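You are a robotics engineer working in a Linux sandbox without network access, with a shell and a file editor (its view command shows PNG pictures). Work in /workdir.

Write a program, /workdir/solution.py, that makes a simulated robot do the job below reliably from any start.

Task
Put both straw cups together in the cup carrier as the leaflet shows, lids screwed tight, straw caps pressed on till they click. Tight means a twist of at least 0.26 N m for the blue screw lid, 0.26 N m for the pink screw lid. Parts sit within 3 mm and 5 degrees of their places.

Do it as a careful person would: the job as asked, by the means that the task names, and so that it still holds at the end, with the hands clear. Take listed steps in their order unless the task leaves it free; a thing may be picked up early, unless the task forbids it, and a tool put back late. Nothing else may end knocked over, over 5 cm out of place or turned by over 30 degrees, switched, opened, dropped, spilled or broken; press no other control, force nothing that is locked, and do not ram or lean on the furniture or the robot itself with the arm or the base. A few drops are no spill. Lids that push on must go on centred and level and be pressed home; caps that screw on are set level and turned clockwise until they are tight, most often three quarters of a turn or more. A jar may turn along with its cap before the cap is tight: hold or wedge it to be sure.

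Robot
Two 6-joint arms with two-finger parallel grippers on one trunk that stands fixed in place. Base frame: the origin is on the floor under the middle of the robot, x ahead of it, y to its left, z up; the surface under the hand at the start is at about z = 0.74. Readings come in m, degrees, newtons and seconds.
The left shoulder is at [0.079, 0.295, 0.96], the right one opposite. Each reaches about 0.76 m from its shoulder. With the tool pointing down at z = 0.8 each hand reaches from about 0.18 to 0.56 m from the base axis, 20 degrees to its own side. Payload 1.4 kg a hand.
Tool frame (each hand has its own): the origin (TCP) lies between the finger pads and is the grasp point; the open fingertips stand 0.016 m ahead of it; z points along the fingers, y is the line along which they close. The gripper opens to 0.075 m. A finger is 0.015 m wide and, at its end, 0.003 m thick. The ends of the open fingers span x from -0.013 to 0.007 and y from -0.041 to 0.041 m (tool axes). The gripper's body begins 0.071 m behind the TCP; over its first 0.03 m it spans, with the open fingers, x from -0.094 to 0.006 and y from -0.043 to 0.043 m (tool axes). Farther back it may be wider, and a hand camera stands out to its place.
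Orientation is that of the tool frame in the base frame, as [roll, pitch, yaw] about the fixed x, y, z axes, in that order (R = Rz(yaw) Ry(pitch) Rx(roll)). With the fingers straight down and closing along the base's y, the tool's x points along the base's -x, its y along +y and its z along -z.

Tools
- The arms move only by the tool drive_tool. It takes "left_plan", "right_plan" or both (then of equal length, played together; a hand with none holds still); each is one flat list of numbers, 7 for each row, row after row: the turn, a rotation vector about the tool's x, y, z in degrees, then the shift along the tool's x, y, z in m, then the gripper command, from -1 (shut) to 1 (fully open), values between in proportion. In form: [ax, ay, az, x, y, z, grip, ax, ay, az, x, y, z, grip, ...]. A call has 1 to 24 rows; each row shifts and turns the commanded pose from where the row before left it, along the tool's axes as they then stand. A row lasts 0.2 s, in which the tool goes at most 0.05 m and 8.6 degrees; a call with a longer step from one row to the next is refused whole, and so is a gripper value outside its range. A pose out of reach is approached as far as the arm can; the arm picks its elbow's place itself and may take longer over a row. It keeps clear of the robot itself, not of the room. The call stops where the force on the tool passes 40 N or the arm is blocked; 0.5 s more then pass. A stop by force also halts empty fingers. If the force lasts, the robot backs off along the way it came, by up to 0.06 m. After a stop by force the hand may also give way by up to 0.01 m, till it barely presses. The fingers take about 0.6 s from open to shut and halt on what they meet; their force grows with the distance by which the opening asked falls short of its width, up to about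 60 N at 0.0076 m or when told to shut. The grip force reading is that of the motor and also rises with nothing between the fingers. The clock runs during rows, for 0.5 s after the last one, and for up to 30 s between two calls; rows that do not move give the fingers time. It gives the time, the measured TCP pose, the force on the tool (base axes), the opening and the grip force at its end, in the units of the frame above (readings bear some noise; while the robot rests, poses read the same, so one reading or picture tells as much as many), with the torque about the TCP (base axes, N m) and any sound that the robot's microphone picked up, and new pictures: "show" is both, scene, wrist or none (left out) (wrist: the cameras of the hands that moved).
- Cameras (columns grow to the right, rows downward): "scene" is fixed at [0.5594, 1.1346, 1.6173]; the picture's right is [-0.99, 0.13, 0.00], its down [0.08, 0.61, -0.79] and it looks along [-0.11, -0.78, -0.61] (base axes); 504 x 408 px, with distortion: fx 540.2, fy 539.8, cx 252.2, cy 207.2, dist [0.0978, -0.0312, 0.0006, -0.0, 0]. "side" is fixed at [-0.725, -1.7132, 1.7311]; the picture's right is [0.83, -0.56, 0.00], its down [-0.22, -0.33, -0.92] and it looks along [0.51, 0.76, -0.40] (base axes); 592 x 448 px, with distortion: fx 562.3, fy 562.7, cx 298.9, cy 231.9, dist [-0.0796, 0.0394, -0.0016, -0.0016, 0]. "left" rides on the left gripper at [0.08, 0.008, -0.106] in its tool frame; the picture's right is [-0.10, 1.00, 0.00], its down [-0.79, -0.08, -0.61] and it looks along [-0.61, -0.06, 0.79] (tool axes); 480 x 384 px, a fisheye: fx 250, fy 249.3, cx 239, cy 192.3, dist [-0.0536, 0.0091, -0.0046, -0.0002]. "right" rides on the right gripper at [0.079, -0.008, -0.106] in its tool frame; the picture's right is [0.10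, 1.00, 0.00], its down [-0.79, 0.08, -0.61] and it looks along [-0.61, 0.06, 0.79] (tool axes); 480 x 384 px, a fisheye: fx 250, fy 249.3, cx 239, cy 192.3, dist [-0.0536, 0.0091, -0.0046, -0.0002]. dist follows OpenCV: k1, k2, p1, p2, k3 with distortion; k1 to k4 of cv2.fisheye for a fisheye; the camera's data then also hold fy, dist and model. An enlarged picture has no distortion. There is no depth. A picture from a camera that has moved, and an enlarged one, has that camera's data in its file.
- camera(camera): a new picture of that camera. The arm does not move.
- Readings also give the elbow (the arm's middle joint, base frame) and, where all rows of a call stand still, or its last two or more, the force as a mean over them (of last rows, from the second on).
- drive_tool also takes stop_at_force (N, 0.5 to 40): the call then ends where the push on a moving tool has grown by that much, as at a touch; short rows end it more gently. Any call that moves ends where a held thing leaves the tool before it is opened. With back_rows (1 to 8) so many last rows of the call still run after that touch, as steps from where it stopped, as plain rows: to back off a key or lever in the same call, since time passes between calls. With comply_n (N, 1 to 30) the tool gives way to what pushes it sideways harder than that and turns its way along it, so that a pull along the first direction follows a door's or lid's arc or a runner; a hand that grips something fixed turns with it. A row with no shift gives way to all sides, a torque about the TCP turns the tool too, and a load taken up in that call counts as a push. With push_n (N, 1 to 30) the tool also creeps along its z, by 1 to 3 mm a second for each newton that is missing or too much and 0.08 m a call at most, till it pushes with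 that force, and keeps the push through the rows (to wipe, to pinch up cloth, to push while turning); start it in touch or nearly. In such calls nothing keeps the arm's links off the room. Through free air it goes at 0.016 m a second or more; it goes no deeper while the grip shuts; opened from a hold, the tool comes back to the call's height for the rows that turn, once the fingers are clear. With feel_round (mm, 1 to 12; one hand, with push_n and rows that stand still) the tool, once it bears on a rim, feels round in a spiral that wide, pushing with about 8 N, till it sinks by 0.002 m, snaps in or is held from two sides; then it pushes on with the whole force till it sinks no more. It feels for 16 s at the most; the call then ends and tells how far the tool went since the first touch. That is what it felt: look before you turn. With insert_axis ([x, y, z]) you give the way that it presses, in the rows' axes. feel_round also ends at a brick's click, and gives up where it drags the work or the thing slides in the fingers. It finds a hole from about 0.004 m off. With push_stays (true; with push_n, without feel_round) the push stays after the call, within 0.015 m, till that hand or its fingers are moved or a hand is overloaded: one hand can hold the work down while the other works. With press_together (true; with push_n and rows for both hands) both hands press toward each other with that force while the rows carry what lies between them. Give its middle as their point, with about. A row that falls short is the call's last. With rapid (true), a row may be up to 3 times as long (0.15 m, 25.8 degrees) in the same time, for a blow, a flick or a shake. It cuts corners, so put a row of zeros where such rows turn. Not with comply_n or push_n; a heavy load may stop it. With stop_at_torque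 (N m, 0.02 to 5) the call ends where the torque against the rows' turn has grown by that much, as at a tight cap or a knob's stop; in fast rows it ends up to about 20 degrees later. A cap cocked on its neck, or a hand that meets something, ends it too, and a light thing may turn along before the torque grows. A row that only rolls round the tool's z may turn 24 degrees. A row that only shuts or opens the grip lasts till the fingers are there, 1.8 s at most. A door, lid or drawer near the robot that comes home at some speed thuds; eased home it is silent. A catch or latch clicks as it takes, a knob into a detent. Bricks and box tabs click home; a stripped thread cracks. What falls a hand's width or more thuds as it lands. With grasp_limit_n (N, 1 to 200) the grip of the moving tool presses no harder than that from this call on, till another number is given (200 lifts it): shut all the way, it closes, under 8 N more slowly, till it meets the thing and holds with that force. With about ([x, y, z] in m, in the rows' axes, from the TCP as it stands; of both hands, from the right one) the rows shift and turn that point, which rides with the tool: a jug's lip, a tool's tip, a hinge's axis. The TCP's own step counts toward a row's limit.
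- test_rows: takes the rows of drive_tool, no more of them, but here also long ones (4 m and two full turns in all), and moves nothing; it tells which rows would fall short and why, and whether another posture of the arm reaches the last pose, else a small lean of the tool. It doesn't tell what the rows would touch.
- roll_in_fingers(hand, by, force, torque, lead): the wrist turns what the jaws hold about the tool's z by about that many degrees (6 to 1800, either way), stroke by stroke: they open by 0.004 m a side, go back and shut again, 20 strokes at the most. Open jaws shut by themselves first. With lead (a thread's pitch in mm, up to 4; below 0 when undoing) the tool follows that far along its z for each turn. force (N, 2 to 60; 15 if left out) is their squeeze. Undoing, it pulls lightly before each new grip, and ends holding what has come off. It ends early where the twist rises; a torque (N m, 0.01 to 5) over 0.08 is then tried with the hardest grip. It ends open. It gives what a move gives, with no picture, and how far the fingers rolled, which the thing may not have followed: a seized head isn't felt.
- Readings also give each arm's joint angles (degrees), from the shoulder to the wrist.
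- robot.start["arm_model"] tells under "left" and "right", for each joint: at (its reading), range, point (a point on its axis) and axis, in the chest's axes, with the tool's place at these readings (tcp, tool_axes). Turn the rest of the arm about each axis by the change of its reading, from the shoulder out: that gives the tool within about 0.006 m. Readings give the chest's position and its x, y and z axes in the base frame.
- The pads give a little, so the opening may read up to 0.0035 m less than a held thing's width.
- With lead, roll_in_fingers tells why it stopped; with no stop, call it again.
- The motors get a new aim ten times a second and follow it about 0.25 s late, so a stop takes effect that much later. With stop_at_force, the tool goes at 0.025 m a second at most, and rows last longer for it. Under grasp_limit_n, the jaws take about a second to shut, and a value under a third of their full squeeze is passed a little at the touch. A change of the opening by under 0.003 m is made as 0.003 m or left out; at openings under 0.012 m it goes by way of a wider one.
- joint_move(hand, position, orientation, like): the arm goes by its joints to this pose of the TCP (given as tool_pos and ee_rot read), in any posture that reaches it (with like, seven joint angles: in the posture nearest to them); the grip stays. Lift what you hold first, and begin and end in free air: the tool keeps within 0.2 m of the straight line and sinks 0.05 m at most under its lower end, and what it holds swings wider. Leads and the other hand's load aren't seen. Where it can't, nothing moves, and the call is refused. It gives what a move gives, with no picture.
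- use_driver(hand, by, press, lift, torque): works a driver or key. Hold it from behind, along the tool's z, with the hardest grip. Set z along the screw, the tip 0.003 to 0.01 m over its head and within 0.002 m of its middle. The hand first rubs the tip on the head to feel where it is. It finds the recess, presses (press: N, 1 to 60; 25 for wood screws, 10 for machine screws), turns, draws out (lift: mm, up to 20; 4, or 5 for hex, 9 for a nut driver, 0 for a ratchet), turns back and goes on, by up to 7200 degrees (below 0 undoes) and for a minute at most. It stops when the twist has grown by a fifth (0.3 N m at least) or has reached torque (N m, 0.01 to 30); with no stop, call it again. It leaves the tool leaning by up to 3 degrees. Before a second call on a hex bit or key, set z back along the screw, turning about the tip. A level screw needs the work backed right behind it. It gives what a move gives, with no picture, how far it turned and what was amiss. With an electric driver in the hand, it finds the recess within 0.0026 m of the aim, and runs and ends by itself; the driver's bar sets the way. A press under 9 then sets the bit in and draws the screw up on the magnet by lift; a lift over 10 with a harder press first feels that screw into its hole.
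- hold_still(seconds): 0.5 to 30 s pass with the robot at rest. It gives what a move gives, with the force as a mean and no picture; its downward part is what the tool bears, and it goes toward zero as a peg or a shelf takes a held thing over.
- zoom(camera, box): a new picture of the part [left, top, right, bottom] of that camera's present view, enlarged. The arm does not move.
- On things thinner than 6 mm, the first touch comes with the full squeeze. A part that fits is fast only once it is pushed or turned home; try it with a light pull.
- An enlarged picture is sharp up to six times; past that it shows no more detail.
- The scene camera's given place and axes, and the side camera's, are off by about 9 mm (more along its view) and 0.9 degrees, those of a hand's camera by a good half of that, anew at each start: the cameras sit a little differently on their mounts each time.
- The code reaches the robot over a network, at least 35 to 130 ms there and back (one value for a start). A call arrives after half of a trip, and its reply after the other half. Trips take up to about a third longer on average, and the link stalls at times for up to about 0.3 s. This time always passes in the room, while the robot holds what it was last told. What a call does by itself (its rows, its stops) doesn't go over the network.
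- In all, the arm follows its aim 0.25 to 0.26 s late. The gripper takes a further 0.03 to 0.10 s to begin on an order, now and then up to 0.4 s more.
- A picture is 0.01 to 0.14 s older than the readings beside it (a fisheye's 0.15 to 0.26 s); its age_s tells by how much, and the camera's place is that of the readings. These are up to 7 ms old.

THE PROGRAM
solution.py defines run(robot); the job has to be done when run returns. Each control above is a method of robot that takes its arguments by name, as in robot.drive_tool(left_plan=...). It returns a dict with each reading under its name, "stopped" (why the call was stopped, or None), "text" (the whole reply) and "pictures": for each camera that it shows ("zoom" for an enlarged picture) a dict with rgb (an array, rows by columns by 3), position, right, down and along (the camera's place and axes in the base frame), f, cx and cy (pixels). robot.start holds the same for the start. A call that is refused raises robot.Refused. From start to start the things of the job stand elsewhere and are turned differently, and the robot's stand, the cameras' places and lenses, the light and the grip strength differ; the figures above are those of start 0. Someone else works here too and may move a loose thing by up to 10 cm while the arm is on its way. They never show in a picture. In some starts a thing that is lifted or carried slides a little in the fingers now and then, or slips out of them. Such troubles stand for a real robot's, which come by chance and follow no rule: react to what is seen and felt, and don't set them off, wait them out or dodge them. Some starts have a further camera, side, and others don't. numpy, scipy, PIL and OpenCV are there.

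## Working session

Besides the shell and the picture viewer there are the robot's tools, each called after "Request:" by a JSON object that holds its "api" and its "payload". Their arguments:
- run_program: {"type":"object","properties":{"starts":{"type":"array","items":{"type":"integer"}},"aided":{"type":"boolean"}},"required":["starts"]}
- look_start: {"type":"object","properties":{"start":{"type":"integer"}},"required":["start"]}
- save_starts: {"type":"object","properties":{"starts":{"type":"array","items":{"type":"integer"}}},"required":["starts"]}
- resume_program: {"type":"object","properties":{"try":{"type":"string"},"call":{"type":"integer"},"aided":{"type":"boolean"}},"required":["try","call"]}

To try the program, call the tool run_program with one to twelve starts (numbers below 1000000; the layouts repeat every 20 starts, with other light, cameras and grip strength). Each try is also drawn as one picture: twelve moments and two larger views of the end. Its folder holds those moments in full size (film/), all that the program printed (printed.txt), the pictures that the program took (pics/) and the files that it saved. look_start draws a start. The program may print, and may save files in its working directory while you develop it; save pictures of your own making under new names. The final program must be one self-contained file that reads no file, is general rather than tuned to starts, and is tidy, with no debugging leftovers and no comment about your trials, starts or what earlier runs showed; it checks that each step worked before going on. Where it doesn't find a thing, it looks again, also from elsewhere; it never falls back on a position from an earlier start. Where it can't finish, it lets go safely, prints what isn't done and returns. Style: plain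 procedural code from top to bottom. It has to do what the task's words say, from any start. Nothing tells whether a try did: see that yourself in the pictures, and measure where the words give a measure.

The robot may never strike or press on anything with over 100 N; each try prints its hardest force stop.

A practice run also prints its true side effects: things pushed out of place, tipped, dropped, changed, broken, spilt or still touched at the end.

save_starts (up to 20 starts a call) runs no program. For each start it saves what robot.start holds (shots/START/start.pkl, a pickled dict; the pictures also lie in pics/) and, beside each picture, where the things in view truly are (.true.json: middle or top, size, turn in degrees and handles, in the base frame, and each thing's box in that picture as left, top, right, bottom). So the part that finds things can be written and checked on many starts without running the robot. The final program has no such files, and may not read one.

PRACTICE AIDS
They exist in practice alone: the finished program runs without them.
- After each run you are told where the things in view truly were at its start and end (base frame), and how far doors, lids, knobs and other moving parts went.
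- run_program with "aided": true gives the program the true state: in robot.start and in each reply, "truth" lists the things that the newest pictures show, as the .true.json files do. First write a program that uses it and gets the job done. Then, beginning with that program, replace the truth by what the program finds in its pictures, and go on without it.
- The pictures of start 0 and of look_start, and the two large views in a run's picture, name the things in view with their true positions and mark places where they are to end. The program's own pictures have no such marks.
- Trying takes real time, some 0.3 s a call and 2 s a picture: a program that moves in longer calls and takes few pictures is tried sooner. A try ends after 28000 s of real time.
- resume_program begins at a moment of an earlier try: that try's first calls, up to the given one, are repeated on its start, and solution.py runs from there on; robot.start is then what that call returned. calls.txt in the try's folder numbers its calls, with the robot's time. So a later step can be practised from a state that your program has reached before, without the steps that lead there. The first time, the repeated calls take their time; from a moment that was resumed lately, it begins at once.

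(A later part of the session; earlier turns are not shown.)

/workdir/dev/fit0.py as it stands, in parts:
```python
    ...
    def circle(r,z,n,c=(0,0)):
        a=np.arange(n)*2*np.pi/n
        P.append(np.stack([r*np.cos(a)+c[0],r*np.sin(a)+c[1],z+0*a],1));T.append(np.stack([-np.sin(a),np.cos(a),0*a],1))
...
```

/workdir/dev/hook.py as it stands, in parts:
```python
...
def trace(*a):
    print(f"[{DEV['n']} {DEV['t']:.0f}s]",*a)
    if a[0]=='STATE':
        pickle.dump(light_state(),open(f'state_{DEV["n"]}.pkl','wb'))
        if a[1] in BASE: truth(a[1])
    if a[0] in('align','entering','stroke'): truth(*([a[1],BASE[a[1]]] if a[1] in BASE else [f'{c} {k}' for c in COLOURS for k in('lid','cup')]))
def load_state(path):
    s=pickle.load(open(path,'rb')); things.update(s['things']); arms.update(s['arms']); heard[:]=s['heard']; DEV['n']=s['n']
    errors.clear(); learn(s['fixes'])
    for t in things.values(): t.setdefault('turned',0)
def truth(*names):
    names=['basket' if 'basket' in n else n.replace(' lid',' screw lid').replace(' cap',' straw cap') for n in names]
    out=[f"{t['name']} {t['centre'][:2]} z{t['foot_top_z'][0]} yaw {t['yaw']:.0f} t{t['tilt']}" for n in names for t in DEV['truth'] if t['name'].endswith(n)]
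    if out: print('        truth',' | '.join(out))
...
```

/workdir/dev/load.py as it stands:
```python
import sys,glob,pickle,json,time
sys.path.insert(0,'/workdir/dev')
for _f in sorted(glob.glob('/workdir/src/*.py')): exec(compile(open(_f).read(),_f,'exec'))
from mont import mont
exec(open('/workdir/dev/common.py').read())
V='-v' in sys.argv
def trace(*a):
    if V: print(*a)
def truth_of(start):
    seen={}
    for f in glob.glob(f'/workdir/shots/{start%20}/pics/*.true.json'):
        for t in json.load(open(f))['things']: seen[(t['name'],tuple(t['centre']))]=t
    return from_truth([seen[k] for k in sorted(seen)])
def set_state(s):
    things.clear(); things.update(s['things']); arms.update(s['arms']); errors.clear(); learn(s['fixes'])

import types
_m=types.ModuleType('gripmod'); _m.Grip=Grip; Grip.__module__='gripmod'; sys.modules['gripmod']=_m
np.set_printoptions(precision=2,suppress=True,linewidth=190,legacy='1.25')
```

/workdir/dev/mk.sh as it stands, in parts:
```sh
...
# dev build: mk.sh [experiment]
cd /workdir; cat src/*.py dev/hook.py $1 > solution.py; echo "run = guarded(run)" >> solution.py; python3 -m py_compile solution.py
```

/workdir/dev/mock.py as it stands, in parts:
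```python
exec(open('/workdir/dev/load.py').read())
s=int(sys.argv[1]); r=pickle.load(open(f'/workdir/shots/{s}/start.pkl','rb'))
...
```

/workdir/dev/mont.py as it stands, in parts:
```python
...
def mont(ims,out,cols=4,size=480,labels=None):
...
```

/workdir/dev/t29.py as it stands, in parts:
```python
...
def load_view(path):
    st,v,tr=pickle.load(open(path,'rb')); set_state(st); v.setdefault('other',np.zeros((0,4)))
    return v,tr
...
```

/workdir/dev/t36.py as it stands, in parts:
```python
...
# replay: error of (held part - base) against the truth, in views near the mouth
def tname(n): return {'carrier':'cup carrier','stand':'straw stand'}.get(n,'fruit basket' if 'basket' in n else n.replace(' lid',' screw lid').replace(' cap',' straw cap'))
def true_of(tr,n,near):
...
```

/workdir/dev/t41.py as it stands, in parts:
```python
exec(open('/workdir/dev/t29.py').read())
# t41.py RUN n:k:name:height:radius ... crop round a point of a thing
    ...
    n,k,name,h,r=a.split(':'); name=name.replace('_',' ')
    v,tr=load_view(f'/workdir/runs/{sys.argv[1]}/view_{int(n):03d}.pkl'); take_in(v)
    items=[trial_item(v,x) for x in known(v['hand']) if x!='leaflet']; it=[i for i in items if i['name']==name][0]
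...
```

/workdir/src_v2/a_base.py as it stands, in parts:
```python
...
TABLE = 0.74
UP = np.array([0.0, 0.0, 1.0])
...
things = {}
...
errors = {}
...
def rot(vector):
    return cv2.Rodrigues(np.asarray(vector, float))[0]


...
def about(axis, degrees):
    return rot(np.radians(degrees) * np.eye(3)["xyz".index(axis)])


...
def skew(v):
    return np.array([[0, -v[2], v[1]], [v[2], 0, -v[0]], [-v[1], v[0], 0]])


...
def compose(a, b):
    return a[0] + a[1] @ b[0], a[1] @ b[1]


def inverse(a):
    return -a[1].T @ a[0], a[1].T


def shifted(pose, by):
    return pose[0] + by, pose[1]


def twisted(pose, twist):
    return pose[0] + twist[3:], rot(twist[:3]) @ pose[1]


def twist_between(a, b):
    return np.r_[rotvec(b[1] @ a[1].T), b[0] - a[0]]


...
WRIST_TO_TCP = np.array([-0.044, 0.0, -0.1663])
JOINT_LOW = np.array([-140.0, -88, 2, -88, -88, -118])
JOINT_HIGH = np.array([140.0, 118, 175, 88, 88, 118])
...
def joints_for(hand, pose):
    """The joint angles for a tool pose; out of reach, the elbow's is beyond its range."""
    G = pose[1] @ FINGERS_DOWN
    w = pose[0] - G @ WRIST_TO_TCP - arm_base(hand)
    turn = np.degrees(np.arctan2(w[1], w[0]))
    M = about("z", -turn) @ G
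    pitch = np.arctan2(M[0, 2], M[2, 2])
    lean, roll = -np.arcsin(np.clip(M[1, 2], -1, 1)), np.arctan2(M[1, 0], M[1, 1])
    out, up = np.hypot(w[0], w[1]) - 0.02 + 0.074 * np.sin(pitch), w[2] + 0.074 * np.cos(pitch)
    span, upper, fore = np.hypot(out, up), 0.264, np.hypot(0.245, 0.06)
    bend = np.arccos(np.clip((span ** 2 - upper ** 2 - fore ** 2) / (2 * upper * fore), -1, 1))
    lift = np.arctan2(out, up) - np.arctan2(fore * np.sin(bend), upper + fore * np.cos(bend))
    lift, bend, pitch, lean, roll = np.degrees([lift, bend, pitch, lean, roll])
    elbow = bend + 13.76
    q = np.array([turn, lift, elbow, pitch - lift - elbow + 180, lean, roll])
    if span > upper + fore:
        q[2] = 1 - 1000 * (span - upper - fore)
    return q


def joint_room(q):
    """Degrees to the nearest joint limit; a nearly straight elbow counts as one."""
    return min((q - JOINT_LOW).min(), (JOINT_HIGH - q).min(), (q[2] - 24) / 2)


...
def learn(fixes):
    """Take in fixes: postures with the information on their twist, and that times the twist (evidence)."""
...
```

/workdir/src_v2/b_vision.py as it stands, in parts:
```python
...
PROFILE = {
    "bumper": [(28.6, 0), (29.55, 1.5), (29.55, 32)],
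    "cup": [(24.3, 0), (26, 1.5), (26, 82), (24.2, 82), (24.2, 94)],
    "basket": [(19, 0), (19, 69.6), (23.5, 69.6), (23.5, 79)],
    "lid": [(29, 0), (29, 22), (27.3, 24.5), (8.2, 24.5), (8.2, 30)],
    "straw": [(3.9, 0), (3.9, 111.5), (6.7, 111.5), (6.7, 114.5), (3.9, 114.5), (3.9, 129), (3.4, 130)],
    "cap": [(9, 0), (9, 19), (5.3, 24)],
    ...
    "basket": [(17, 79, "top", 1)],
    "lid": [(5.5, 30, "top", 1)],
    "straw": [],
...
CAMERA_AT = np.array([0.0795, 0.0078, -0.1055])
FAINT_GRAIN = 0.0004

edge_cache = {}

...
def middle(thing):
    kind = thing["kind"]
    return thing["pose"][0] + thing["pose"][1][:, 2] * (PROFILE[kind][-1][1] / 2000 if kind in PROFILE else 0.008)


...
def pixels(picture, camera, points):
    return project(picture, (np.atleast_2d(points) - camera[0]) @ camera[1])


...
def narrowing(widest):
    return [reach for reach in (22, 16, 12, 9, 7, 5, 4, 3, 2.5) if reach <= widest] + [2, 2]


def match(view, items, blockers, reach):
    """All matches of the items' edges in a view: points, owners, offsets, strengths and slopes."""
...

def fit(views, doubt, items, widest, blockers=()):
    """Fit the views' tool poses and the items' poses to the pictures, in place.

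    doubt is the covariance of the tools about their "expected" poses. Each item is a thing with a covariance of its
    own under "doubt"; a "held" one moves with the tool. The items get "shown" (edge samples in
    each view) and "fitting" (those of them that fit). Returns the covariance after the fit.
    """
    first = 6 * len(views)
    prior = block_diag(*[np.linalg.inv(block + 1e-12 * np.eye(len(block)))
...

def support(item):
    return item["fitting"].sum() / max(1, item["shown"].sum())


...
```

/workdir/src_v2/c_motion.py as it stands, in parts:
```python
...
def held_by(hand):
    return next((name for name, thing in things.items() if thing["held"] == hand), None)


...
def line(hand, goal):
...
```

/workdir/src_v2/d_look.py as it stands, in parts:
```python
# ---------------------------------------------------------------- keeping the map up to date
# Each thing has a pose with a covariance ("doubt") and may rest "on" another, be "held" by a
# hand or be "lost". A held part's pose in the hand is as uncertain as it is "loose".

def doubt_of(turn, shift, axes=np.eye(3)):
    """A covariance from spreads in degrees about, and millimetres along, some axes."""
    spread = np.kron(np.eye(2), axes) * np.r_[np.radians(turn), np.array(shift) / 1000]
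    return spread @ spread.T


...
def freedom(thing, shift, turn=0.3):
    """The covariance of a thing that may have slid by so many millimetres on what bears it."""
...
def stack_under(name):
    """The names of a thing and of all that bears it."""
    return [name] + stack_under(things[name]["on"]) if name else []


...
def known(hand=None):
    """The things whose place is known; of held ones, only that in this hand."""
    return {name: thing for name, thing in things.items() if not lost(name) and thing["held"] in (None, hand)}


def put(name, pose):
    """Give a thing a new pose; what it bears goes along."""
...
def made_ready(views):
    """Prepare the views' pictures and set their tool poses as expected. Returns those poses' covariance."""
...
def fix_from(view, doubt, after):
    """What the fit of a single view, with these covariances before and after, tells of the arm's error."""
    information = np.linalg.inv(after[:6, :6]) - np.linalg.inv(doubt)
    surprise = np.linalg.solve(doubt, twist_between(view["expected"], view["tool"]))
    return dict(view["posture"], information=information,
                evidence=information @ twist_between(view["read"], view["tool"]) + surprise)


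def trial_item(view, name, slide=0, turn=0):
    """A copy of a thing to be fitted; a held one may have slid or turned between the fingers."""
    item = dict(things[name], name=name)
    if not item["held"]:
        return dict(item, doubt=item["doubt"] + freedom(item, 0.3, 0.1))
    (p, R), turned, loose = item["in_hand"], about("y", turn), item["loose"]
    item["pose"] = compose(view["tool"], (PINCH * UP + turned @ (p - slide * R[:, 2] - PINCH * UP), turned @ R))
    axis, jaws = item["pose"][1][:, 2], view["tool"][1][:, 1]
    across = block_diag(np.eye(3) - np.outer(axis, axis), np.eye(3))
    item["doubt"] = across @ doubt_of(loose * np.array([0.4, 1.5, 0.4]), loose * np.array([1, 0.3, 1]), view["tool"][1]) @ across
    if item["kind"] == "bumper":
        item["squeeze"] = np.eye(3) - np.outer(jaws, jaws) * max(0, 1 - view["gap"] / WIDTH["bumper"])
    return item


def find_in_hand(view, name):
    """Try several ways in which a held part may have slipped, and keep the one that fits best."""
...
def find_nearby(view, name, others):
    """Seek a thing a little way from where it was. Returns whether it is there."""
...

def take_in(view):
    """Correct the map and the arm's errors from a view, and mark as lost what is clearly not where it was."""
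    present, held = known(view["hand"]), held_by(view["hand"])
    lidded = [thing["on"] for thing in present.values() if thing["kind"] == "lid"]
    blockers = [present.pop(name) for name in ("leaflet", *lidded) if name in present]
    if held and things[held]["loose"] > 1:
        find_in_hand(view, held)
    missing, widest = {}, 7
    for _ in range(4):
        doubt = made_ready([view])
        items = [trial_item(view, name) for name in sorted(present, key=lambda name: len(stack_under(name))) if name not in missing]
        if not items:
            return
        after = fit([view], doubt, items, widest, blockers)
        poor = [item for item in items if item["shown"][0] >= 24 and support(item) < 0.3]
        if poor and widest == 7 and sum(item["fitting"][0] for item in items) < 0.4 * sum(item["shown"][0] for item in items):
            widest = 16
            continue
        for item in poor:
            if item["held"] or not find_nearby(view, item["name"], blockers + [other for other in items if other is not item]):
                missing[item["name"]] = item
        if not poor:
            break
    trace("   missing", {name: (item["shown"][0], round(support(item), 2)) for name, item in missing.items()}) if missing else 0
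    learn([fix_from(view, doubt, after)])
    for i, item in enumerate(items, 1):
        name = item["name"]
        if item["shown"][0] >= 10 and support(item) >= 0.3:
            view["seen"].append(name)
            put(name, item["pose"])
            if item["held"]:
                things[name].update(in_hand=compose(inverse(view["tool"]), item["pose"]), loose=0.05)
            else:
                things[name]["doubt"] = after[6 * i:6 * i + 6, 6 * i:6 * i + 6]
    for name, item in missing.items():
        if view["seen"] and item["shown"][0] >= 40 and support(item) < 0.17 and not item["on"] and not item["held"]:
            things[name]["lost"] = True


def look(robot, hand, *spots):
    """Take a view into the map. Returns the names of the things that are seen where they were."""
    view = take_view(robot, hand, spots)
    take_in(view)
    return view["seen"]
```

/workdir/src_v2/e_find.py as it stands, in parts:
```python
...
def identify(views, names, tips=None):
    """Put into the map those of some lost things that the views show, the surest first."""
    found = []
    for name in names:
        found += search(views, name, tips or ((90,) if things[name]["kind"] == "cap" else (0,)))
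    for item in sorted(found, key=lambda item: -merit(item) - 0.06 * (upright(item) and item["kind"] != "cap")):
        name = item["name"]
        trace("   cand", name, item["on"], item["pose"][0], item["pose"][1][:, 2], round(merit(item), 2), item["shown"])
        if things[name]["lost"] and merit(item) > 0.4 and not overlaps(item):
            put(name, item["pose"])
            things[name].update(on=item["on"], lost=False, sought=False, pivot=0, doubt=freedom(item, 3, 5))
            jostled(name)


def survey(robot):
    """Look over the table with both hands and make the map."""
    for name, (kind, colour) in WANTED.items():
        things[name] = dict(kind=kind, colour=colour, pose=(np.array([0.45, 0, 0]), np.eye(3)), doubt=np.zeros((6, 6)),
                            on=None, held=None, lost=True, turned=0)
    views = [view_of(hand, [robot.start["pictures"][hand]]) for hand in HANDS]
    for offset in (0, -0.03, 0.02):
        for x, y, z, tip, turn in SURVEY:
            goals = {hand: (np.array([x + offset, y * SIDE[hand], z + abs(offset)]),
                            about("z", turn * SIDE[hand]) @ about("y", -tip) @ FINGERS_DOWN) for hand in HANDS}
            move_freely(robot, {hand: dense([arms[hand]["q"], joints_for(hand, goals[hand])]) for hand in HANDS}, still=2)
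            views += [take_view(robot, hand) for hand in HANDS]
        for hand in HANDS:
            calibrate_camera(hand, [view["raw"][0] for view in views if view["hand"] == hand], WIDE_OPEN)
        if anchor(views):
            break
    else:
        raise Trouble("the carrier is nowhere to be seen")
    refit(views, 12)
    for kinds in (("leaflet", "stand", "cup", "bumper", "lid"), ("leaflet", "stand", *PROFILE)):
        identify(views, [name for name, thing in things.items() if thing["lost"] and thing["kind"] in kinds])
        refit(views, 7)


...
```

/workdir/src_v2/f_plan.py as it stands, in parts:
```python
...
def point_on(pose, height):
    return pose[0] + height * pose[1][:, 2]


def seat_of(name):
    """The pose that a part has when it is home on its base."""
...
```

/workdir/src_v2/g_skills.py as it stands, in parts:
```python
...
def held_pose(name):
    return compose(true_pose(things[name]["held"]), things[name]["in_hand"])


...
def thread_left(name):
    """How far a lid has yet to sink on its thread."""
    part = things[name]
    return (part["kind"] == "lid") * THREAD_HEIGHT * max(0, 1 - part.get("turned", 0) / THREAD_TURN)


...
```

```bash
cd /workdir; python3 - <<'P'
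import re
def sub(path,a,b,count=1):
    s=open(path).read(); assert s.count(a)>=1,(path,a); open(path,'w').write(s.replace(a,b) if count==0 else s.replace(a,b,count))
# reach
sub('src/a_base.py','''    """The joint angles for a tool pose; out of reach, the elbow's is beyond its range."""''','''    """The joint angles for a tool pose; out of reach, the arm points there with a straight elbow."""''')
sub('src/a_base.py','''    elbow = bend + 13.76
    q = np.array([turn, lift, elbow, pitch - lift - elbow + 180, lean, roll])
    if span > upper + fore:
        q[2] = 1 - 1000 * (span - upper - fore)
    return q
''','''    elbow = bend + STRAIGHT_ELBOW
    return np.array([turn, lift, elbow, pitch - lift - elbow + 180, lean, roll])
''')
sub('src/a_base.py','''JOINT_LOW = np.array([-140.0, -88, 2, -88, -88, -118])''','''STRAIGHT_ELBOW = 13.76
JOINT_LOW = np.array([-140.0, -88, 18, -88, -88, -118])''')
sub('src/a_base.py','(q[2] - 24) / 2)','(q[2] - 30) / 2)')
# vision
sub('src/b_vision.py','''(27.3, 24.5), (8.2, 24.5), (8.2, 30)]''','''(27.3, 24.5), (9.6, 24.5), (9, 30)]''')
sub('src/b_vision.py','''"lid": [(5.5, 30, "top", 1)]''','''"lid": [(6.2, 30, "top", 1)]''')
sub('src/b_vision.py','''"straw": [(3.9, 0), (3.9, 111.5), (6.7, 111.5), (6.7, 114.5), (3.9, 114.5), (3.9, 129), (3.4, 130)]''','''"straw": [(4, 0), (4, 111.5), (6.7, 111.5), (6.7, 114.5), (4, 114.5), (4, 129), (3.4, 130)]''')
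s=open('src/b_vision.py').read()
a=s.index('def fit(views'); b=s.index('def support(item)')
s=s[:a]+'''def prior_of(doubt, items):
    """The information on the tools' twists, the items' twists and how much thicker each item looks than it is."""
    blocks = [doubt] + [item["doubt"] for item in items] + [SWELL ** 2 * np.eye(len(items))]
    prior = block_diag(*[np.linalg.inv(block + 1e-12 * np.eye(len(block))) for block in blocks])
    own, index = np.eye(len(prior)), {item.get("name"): len(doubt) + 6 * i for i, item in enumerate(items)}
    for item, base in product(items, items):
        if item.get("tied") and item["on"] == base["name"]:
            a, b = index[item["name"]], index[base["name"]]
            own[a + 3:a + 6, b:b + 6] = np.c_[skew(item["pose"][0] - base["pose"][0]), -np.eye(3)]
    return own.T @ prior @ own


def fit(views, doubt, items, widest, blockers=()):
    """Fit the views' tool poses and the items' poses to the pictures, in place.

    doubt is the covariance of the tools about their "expected" poses. Each item is a thing with a covariance of its
    own under "doubt"; a "held" one moves with the tool, a "tied" one with what it is on. The items get "shown" (edge
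    samples in each view) and "fitting" (those of them that fit). Returns the covariance after the fit.
    """
    first, last = 6 * len(views), 6 * len(views) + 6 * len(items)
    prior = prior_of(doubt, items)
    riding = np.array([bool(item.get("held")) for item in items])
    total = np.r_[np.ravel([twist_between(view["expected"], view["tool"]) for view in views]), np.zeros(7 * len(items))]
    for reach in narrowing(widest):
        pivots = np.array([item["pose"][0] + item["pose"][1][:, 2] * item.get("pivot", 0) for item in items])
        rows = []
        for v, view in enumerate(views):
            points, owner, offset, strength, slope = match(view, items, blockers, reach)
            J, each, scale = np.zeros((len(points), len(prior))), np.arange(len(points)), np.linalg.norm(slope, axis=1)
            J[:, 6 * v:6 * v + 6] = -np.c_[np.cross(points - view["tool"][0], slope), slope] * ~riding[owner, None]
            J[each[:, None], first + 6 * owner[:, None] + np.arange(6)] = np.c_[np.cross(points - pivots[owner], slope), slope]
            J[each, last + owner] = -scale
            noise = (0.2 + 0.04 * reach) ** 2 + (0.0001 * scale) ** 2
            crowd = np.maximum(1, np.bincount(owner, minlength=len(items))[owner] / 30)
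            rows.append((J, offset, strength / noise / crowd, owner * len(views) + v))
        J, offset, weight, group = (np.concatenate(column) for column in zip(*rows))
        step = np.zeros(len(prior))
        for width in (1, 0.6, 0.4, 0.3, 0.3):
            robust = weight / (1 + ((offset - J @ step) / (width * reach)) ** 2) ** 2
            information = J.T @ (J * robust[:, None]) + prior
            step = np.linalg.solve(information, J.T @ (robust * offset) - prior @ total)
        total[:last] += step[:last]
        before = views[0]["tool"]
        for view, twist in zip(views, step[:first].reshape(-1, 6)):
            view["tool"] = twisted(view["tool"], twist)
        for item, pivot, twist, rides in zip(items, pivots, step[first:last].reshape(-1, 6), riding):
            turn = rot(twist[:3])
            item["pose"] = pivot + twist[3:] + turn @ (item["pose"][0] - pivot), turn @ item["pose"][1]
            if rides:
                item["pose"] = compose(views[0]["tool"], compose(inverse(before), item["pose"]))
    fitting = (weight > 0) & (abs(offset - J @ step) < 1)
    for key, which in (("shown", group), ("fitting", group[fitting])):
        for item, counts in zip(items, np.bincount(which, minlength=len(items) * len(views)).reshape(len(items), -1)):
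            item[key] = counts
    return np.linalg.inv(information)[:last, :last]


'''+s[b:]
s=s.replace('FAINT_GRAIN = 0.0004\n','FAINT_GRAIN = 0.0004\nSWELL = 0.00015\n')
open('src/b_vision.py','w').write(s)
# look
sub('src/d_look.py','''# Each thing has a pose with a covariance ("doubt") and may rest "on" another, be "held" by a
# hand or be "lost". A held part's pose in the hand is as uncertain as it is "loose".
''','''# Each thing has a pose with a covariance ("doubt") and may rest "on" another, be "held" by a
# hand or be "lost". A held part's pose in the hand is as uncertain as it is "loose". A part that
# is "home" has only its play, in millimetres.

PLAY = {"bumper": 0.55, "cup": 0.25, "basket": 0.9, "lid": 0.2, "straw": 0.6, "cap": 0.3}

''')
sub('src/d_look.py','''    if not item["held"]:
        return dict(item, doubt=item["doubt"] + freedom(item, 0.3, 0.1))
''','''    if item["home"] and not item["held"]:
        return dict(item, tied=True, doubt=freedom(item, PLAY[item["kind"]]) + doubt_of([0] * 3, UP * (item["kind"] == "lid")))
    if not item["held"]:
        return dict(item, doubt=item["doubt"] + freedom(item, 0.3, 0.1))
''')
sub('src/d_look.py','''loose * np.array([1, 0.3, 1])''','''loose * np.array([0.6, 0.3, 0.6])''')
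s=open('src/d_look.py').read()
a=s.index('def take_in(view)'); b=s.index('def look(robot')
s=s[:a]+'''def take_in(view):
    """Correct the map and the arm's errors from a view, and mark as lost what is clearly not where it was."""
    present, held = known(view["hand"]), held_by(view["hand"])
    blockers = [present.pop("leaflet")] if "leaflet" in present else []
    names = sorted(present, key=lambda name: len(stack_under(name)))
    for name in names:
        if things[name]["home"] and not things[name]["held"]:
            things[name]["pose"] = shifted(seat_of(name), thread_left(name) * UP)
    if held and things[held]["loose"] > 1:
        find_in_hand(view, held)
    missing, widest = {}, 7
    for _ in range(4):
        doubt = made_ready([view])
        items = [trial_item(view, name) for name in names if not set(stack_under(name)) & set(missing)]
        if not items:
            return
        after = fit([view], doubt, items, widest, blockers)
        poor = [item for item in items if item["shown"][0] >= 24 and support(item) < 0.3 and not item.get("tied")]
        if poor and widest == 7 and sum(item["fitting"][0] for item in items) < 0.4 * sum(item["shown"][0] for item in items):
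            widest = 16
            continue
        for item in poor:
            if item["held"] or not find_nearby(view, item["name"], blockers + [other for other in items if other is not item]):
                missing[item["name"]] = item
        if not poor:
            break
    trace("   missing", {name: (item["shown"][0], round(support(item), 2)) for name, item in missing.items()}) if missing else 0
    learn([fix_from(view, doubt, after)])
    for i, item in enumerate(items, 1):
        name, shown = item["name"], item["shown"][0] >= 10 and support(item) >= 0.3
        view["seen"] += [name] * bool(shown)
        if shown and item["held"]:
            things[name].update(pose=item["pose"], in_hand=compose(inverse(view["tool"]), item["pose"]), loose=0.05)
        elif shown or "carrier" in stack_under(name) and (item.get("tied") or not item["on"]):
            put(name, item["pose"])
            things[name]["doubt"] = after[6 * i:6 * i + 6, 6 * i:6 * i + 6]
    for name, item in missing.items():
        if view["seen"] and item["shown"][0] >= 40 and support(item) < 0.17 and not item["on"] and not item["held"]:
            things[name]["lost"] = True


'''+s[b:]
open('src/d_look.py','w').write(s)
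sub('src/e_find.py','''on=None, held=None, lost=True, turned=0)''','''on=None, held=None, lost=True, home=False, turned=0)''')
sub('src/e_find.py','''lost=False, sought=False,''','''lost=False, home=False, sought=False,''')
sub('dev/load.py','''arms.update(s['arms']); errors.clear(); learn(s['fixes'])''','''arms.update(s['arms']); errors.clear(); learn(s['fixes'])
    for t in things.values(): t.setdefault('home',False); t.setdefault('turned',0)''')
sub('dev/hook.py','''t.setdefault('turned',0)''','''t.setdefault('turned',0); t.setdefault('home',False)''')
P
export OMP_NUM_THREADS=1 OPENBLAS_NUM_THREADS=1;(python3 dev/t36.py 019_start40 019_start45 | tail -14) & (python3 dev/t36.py 020_start45 | tail -30) ; wait
```

```text
020_start45 485 blue straw 14.7 [ 2.4  0.2 -5.3] 0.6 [1] 
020_start45 491 blue straw 5.0 [ 2.8 -0.2 -7. ] 0.4 [0] 
020_start45 496 blue straw 2.6 [ 3.1  0.2 -7.4] 0.2 [1] 
020_start45 499 blue straw -4.5 [ 3.   0.2 -7.5] 0.9 [1] 
020_start45 502 blue straw -16.5 [ 1.4 -0.2 -6.5] 0.6 [0] 
lid        14 mean [ 0.9 -1.8  1.1] sd [0.5 0.7 0.4] xy rms 2.19 max 3.0
lid in     1 mean [-0.6 -2.6  1.3] sd [0. 0. 0.] xy rms 2.68 max 2.7
straw      8 mean [ 0.7 -0.3 -2.3] sd [1.7 0.4 3.3] xy rms 1.88 max 3.1
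straw in   4 mean [ 0.6 -0.3 -3.5] sd [1.7 0.3 3.5] xy rms 1.83 max 3.0
all xy 2.07 z 3.05 base unseen 0 of 27 7s
019_start45 177 blue basket 2.0 [ 3.3 -1.6 -0.5] 0.6 [1] 
bumper     12 mean [-0.3  0.  -0.2] sd [0.4 0.6 1.2] xy rms 0.77 max 1.1
bumper in  4 mean [ 0.6 -0.3 -0.7] sd [0.7 0.7 0.7] xy rms 1.22 max 1.7
cup        15 mean [ 0.8  0.4 -1.3] sd [0.6 0.3 0.6] xy rms 1.09 max 1.9
cup in     5 mean [ 1.5 -0.  -0.1] sd [0.4 0.4 1.1] xy rms 1.6 max 2.0
basket     15 mean [ 1.9 -0.8 -0.7] sd [0.8 0.6 0.9] xy rms 2.25 max 3.6
basket in  9 mean [ 1.2 -0.1 -0.8] sd [0.8 0.9 0.5] xy rms 1.66 max 2.8
lid        5 mean [ 0.5 -0.1 -0.1] sd [0.4 0.5 0.3] xy rms 0.84 max 1.1
lid in     2 mean [1.5 0.  1.7] sd [0.  0.3 1.1] xy rms 1.48 max 1.5
all xy 1.51 z 1.19 base unseen 1 of 67 16s
```

```bash
cd /workdir; export OMP_NUM_THREADS=1 OPENBLAS_NUM_THREADS=1; python3 dev/t36.py 020_start45 -p | head -30; python3 dev/t29.py 020_start45 372b 378b 396b -v
```

```text
020_start45 350 pink lid 13.8 [-0.3  0.2  1.3] 1.9 [2] 
020_start45 355 pink lid 1.8 [ 0.8 -0.8  1.3] 0.6 [2] 
020_start45 360 pink lid 1.0 [ 1.1 -1.9  1.5] 0.5 [2] 
020_start45 365 pink lid 7.2 [ 1.2 -1.8  0.7] 0.2 [2] 
020_start45 369 pink lid 1.0 [ 1.7 -1.4  0.5] 1.9 [2] 
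020_start45 372 pink lid 11.1 [ 1.3 -2.3  1.6] 2.5 [3] 
020_start45 378 pink lid 4.8 [ 1.6 -1.9  1.3] 0.4 [2] 
020_start45 382 pink lid 0.2 [ 1.3 -2.2  0.7] 1.3 [1] 
020_start45 385 pink lid 12.1 [ 1.4 -2.2  1.6] 1.5 [1] 
020_start45 391 pink lid 2.7 [ 0.6 -1.8  1.2] 0.2 [1] 
020_start45 396 pink lid 2.7 [ 0.7 -2.9  1.2] 0.5 [2] 
020_start45 400 pink lid 0.7 [ 0.9 -2.   0.2] 1.7 [2] 
020_start45 403 pink lid 16.1 [ 0.5 -2.1  0.6] 1.3 [1] 
020_start45 406 pink lid 6.7 [ 0.5 -1.7  1.2] 0.4 [1] 
020_start45 409 pink lid -5.2 [-0.6 -2.6  1.3] 1.8 [2] 
020_start45 485 blue straw 14.7 [ 2.4  0.2 -5.3] 0.6 [1] 
020_start45 491 blue straw 5.0 [ 2.8 -0.2 -7. ] 0.4 [0] 
020_start45 496 blue straw 2.6 [ 3.1  0.2 -7.4] 0.2 [1] 
020_start45 499 blue straw -4.5 [ 3.   0.2 -7.5] 0.9 [1] 
020_start45 502 blue straw -16.5 [ 1.4 -0.2 -6.5] 0.6 [0] 
020_start45 519 pink straw 15.1 [-0.2  0.1  0.1] 0.7 [1] 
020_start45 526 pink straw 3.7 [-0.6 -0.4 -0.3] 0.4 [1] 
020_start45 531 pink straw 1.7 [-1.2 -0.7  0.7] 0.1 [1] 
020_start45 536 pink straw 1.5 [-0.6 -1.1  0.5] 0.2 [1] 
020_start45 541 pink straw 5.1 [-0.5 -0.3  0.1] 0.5 [1] 
020_start45 546 pink straw -8.7 [-0.9 -0.3  0.3] 2.1 [3] 
020_start45 549 pink straw -20.4 [-1.1 -0.8 -0.4] 0.2 [1] 
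lid        14 mean [ 0.9 -1.8  1.1] sd [0.5 0.7 0.4] xy rms 2.19 max 3.0
lid in     1 mean [-0.6 -2.6  1.3] sd [0. 0. 0.] xy rms 2.68 max 2.7
straw      8 mean [ 0.7 -0.3 -2.3] sd [1.7 0.4 3.3] xy rms 1.88 max 3.1
   in hand pink lid 0.85 [157] 0 0
   fit 7 [-0.1  0.3 -0.   0.9  0.8 -1.3] prior [0.3 0.3 0.3 1.4 1.2 1.3] carrier:308/0.9 stand:65/0.7 bcap:34/1.0 plid:158/0.8 bbumper:53/0.5 pbumper:104/0.6 pstraw:20/1.0 pcup:35/0.8 blid:85/1.0
372b 0.17s carrier:308/0.9 stand:65/0.7 bcap:34/1.0 plid:158/0.8 bbumper:53/0.5 pbumper:104/0.6 pstraw:20/1.0 pcup:35/0.8 blid:85/1.0 None
   fit 7 [-0.1  0.5  0.2 -0.3  1.9  0.3] prior [0.3 0.4 0.3 1.6 1.3 1.4] carrier:311/0.9 stand:67/0.7 bcap:34/1.0 plid:155/0.6 bbumper:61/0.5 pbumper:102/0.6 pstraw:27/0.9 pcup:34/0.9 blid:86/0.9
378b 0.13s carrier:311/0.9 stand:67/0.7 bcap:34/1.0 plid:155/0.6 bbumper:61/0.5 pbumper:102/0.6 pstraw:27/0.9 pcup:34/0.9 blid:86/0.9 None
   fit 7 [ 0.1  0.1  0.1  0.8  0.2 -0. ] prior [0.3 0.3 0.3 1.3 1.3 1.2] carrier:314/0.9 stand:69/0.7 bcap:34/1.0 plid:154/0.7 bbumper:65/0.4 pbumper:88/0.6 pstraw:20/1.0 pcup:30/0.6 blid:86/1.0
396b 0.14s carrier:314/0.9 stand:69/0.7 bcap:34/1.0 plid:154/0.7 bbumper:65/0.4 pbumper:88/0.6 pstraw:20/1.0 pcup:30/0.6 blid:86/1.0 None
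```

View /workdir/v/s.jpg

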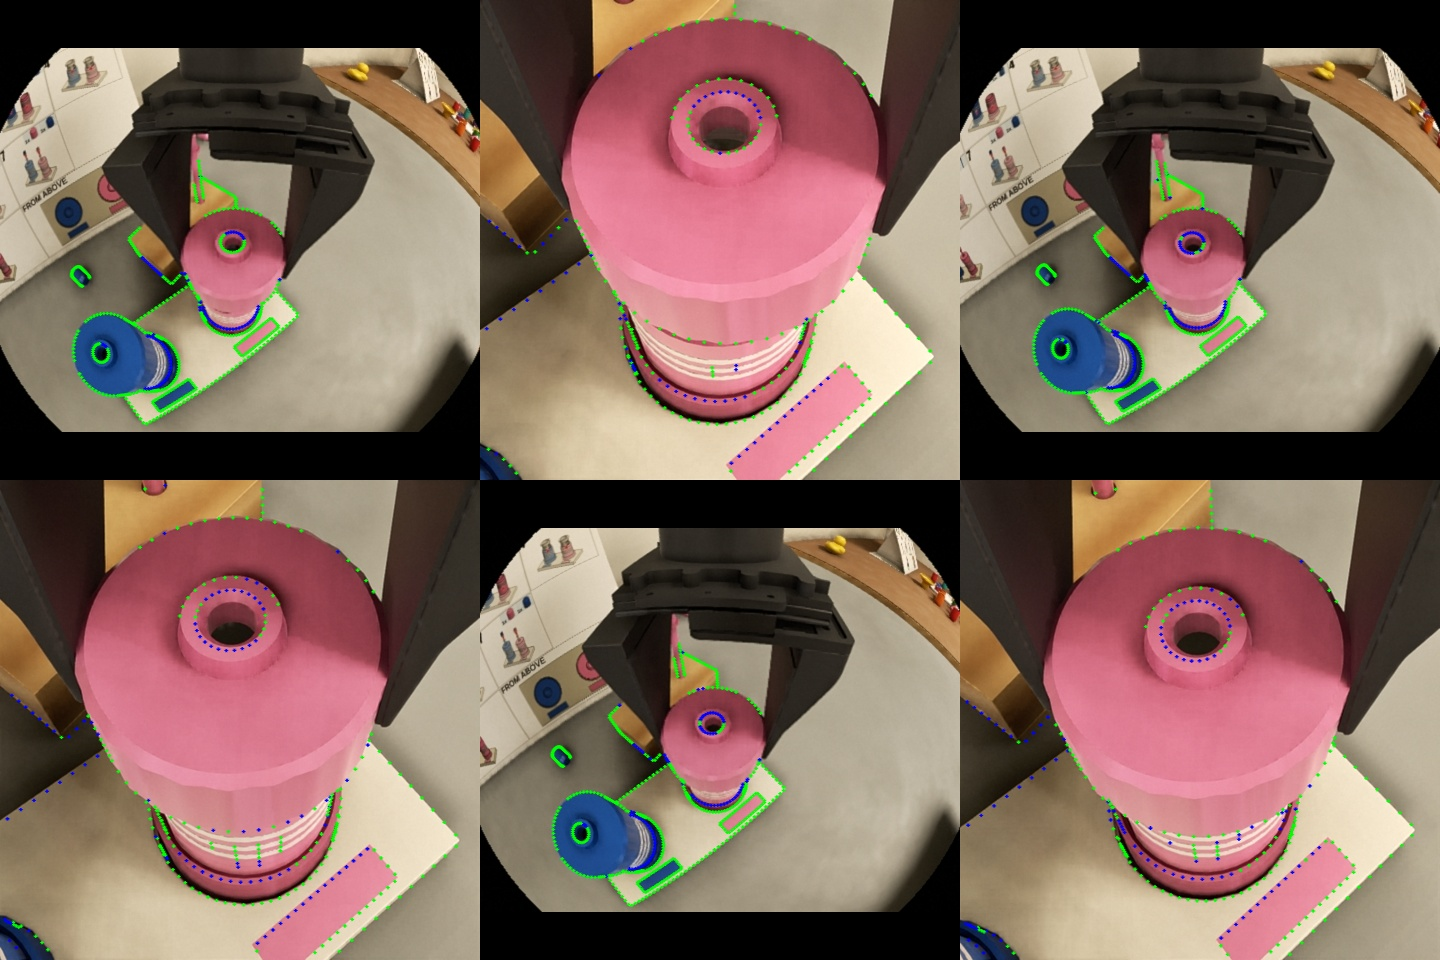

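```bash
cd /workdir; export OMP_NUM_THREADS=1 OPENBLAS_NUM_THREADS=1; cat > dev/t42.py <<'P'
exec(open('/workdir/dev/t29.py').read())
def tname(n): return {'carrier':'cup carrier','stand':'straw stand'}.get(n,'fruit basket' if 'basket' in n else n.replace(' lid',' screw lid').replace(' cap',' straw cap'))
for a in sys.argv:
    if '=' in a: exec(a)
for n in [a for a in sys.argv[2:] if a.isdigit()]:
    v,tr=load_view(f'/workdir/runs/{sys.argv[1]}/view_{int(n):03d}.pkl'); take_in(v)
    T=[t for t in tr if t['name']=='cup carrier'][0]; print(n,T)
    Rt=about('z',T['yaw']); c=np.array(T['centre']); C=things['carrier']
    if Rt[:,0]@C['pose'][1][:,0]<0: Rt=Rt@about('z',180)
    print('yaw',np.degrees(np.arctan2(C['pose'][1][1,0],C['pose'][1][0,0])),'eye',1000*(compose(v['tool'],v['mount'])[0]-C['pose'][0])@C['pose'][1])
    for name,t in things.items():
        if t['on'] and 'carrier' in stack_under(name) or t['held']:
            m=middle(dict(t,pose=held_pose(name))) if t['held'] else middle(t)
            cs=[x for x in tr if x['name']==tname(name)]
            if cs:
                x=min(cs,key=lambda x:np.linalg.norm(np.array(x['centre'])-m))
                print(f'  {name:12s}',(1000*(m-C['pose'][0])@C['pose'][1]).round(1),(1000*(np.array(x['centre'])-[*c[:2],TABLE])@Rt).round(1),x['tilt'],x['foot_top_z'])
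P
python3 dev/t42.py 020_start45 350 378 396 409
```

```text
350 {'name': 'cup carrier', 'centre': [0.45, -0.14, 0.748], 'size': [0.2, 0.098, 0.017], 'yaw': -90.0, 'tilt': 0, 'foot_top_z': [0.74, 0.757]}
yaw -91.11341692724474 eye [ 19.21 -52.06 266.89]
  blue bumper  [-51.5   2.5  21. ] [-51.   2.  21.] 0 [0.745, 0.777]
  blue cup     [-51.6   2.4  56. ] [-51.   2.  56.] 0 [0.749, 0.843]
  blue basket  [-51.6   2.4  72.9] [-51.   3.  72.] 0 [0.773, 0.852]
  blue lid     [-51.7   2.4 105.6] [-51.   2. 106.] 0 [0.831, 0.861]
  pink bumper  [52.2  2.5 21. ] [53.  4. 21.] 0 [0.745, 0.777]
  pink cup     [52.7  2.5 56. ] [53.  3. 56.] 0 [0.749, 0.843]
  pink basket  [52.   3.4 72.9] [53.  3. 72.] 0 [0.773, 0.852]
  pink lid     [ 55.4   2.4 141.3] [ 56.   3. 140.] 2 [0.864, 0.896]
378 {'name': 'cup carrier', 'centre': [0.45, -0.14, 0.748], 'size': [0.2, 0.098, 0.017], 'yaw': -90.0, 'tilt': 0, 'foot_top_z': [0.74, 0.757]}
yaw -91.0613065548944 eye [ 14.99 -56.69 257.92]
  blue bumper  [-51.2   2.3  21. ] [-51.   2.  21.] 0 [0.745, 0.777]
  blue cup     [-51.2   2.3  56. ] [-51.   2.  56.] 0 [0.749, 0.843]
  blue basket  [-51.2   2.3  72.9] [-51.   3.  72.] 0 [0.773, 0.852]
  blue lid     [-51.2   2.3 105.6] [-51.   2. 106.] 0 [0.831, 0.861]
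  pink bumper  [51.3  1.8 21. ] [53.  3. 21.] 0 [0.745, 0.777]
  pink cup     [51.2  1.5 56. ] [53.  3. 56.] 0 [0.749, 0.843]
  pink basket  [51.2  1.5 72.9] [53.  2. 72.] 0 [0.773, 0.852]
  pink lid     [ 50.7  -2.1 132.3] [ 50.  -1. 131.] 2 [0.855, 0.888]
396 {'name': 'cup carrier', 'centre': [0.45, -0.14, 0.748], 'size': [0.2, 0.098, 0.017], 'yaw': -90.0, 'tilt': 0, 'foot_top_z': [0.74, 0.757]}
yaw -90.91410738083107 eye [ 13.61 -53.68 256.36]
  blue bumper  [-51.1   2.3  21. ] [-51.   2.  21.] 0 [0.745, 0.777]
  blue cup     [-51.1   2.1  56. ] [-51.   2.  56.] 0 [0.749, 0.843]
  blue basket  [-51.1   2.1  72.9] [-51.   3.  72.] 0 [0.773, 0.852]
  blue lid     [-51.    2.  105.4] [-51.   2. 106.] 0 [0.831, 0.861]
  pink bumper  [51.1  2.  21. ] [53.  3. 21.] 0 [0.745, 0.777]
  pink cup     [50.3  2.3 56. ] [53.  3. 56.] 0 [0.749, 0.843]
  pink basket  [50.3  2.3 72.9] [53.  2. 72.] 0 [0.773, 0.852]
  pink lid     [ 50.2  -2.8 130.2] [ 50.  -1. 129.] 2 [0.853, 0.885]
409 {'name': 'cup carrier', 'centre': [0.45, -0.14, 0.748], 'size': [0.2, 0.098, 0.017], 'yaw': -90.0, 'tilt': 0, 'foot_top_z': [0.74, 0.757]}
yaw -90.97525997375682 eye [ 14.79 -51.41 248.59]
  blue bumper  [-51.1   2.2  21. ] [-51.   2.  21.] 0 [0.745, 0.777]
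  blue cup     [-51.2   2.   56. ] [-51.   2.  56.] 0 [0.749, 0.843]
  blue basket  [-51.2   2.   72.9] [-51.   3.  72.] 0 [0.773, 0.852]
  blue lid     [-51.2   1.9 105.6] [-51.   2. 106.] 0 [0.831, 0.861]
  pink bumper  [51.4  2.1 21. ] [53.  3. 21.] 0 [0.745, 0.777]
  pink cup     [51.2  2.4 56. ] [53.  2. 56.] 0 [0.749, 0.843]
  pink basket  [51.2  2.4 72.9] [52.  1. 73.] 0 [0.773, 0.852]
  pink lid     [ 52.1  -1.6 122.3] [ 52.  -0. 121.] 2 [0.844, 0.878]
```

```bash
cd /workdir; export OMP_NUM_THREADS=1 OPENBLAS_NUM_THREADS=1; cat > dev/t43.py <<'P'
exec(open('/workdir/dev/t29.py').read())
# t43 RUN n:pic:name:height:radius  -> model points (dots) and matched offsets (lines)
for a in sys.argv:
    if '=' in a: exec(a)
tiles=[]
for a in [a for a in sys.argv[2:] if ':' in a and '=' not in a]:
    n,k,name,h,r=a.split(':'); v,tr=load_view(f'/workdir/runs/{sys.argv[1]}/view_{int(n):03d}.pkl'); take_in(v)
    name=name.replace('_',' '); items=LAST['items']; pic=v['pictures'][int(k)]; cam=compose(v['tool'],v['mount'])
    it=[i for i in items if i['name']==name][0]; pt=point_on(it['pose'],float(h)/1000); c=pixels(pic,cam,pt)[0]; r=pic['f']*float(r)/1000/np.linalg.norm(pt-cam[0]); size=720
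    P,own,off,st,sl=match(dict(v,pictures=[pic]),items,[],2); z=max(1,pic['f']/250)**.6
    sc=size/2/r; M=np.array([[sc,0,size/2-c[0]*sc],[0,sc,size/2-c[1]*sc]]); im=cv2.warpAffine(pic['rgb'][:,:,::-1].copy(),M,(size,size),flags=cv2.INTER_CUBIC)
    cols=[(0,255,0),(255,255,0),(0,255,255),(255,0,0),(255,255,255),(0,0,0)]
    for p,u,o,g,s,w in zip(P,pixels(pic,cam,P),off,st,sl,own):
        d=pixels(pic,cam,p+s/(s@s)*o)[0]; col=cols[list(PROFILE).index(items[w]['kind'])] if items[w]['kind'] in PROFILE else (0,128,255)
        f=lambda x:tuple(np.round((M@[*x,1])*16).astype(int))
        cv2.circle(im,f(u),28 if g>0 else 14,col,-1,cv2.LINE_AA,4)
        if g>0: cv2.line(im,f(u),f(d),col,1,cv2.LINE_AA,4)
    tiles.append(im[::-1,::-1].copy())
mont(tiles,'/workdir/v/s.jpg',min(2,len(tiles)),720)
P
python3 dev/t43.py 020_start45 396:1:pink_cup:35:45 396:0:pink_cup:35:45
```

```text
(no output)
```

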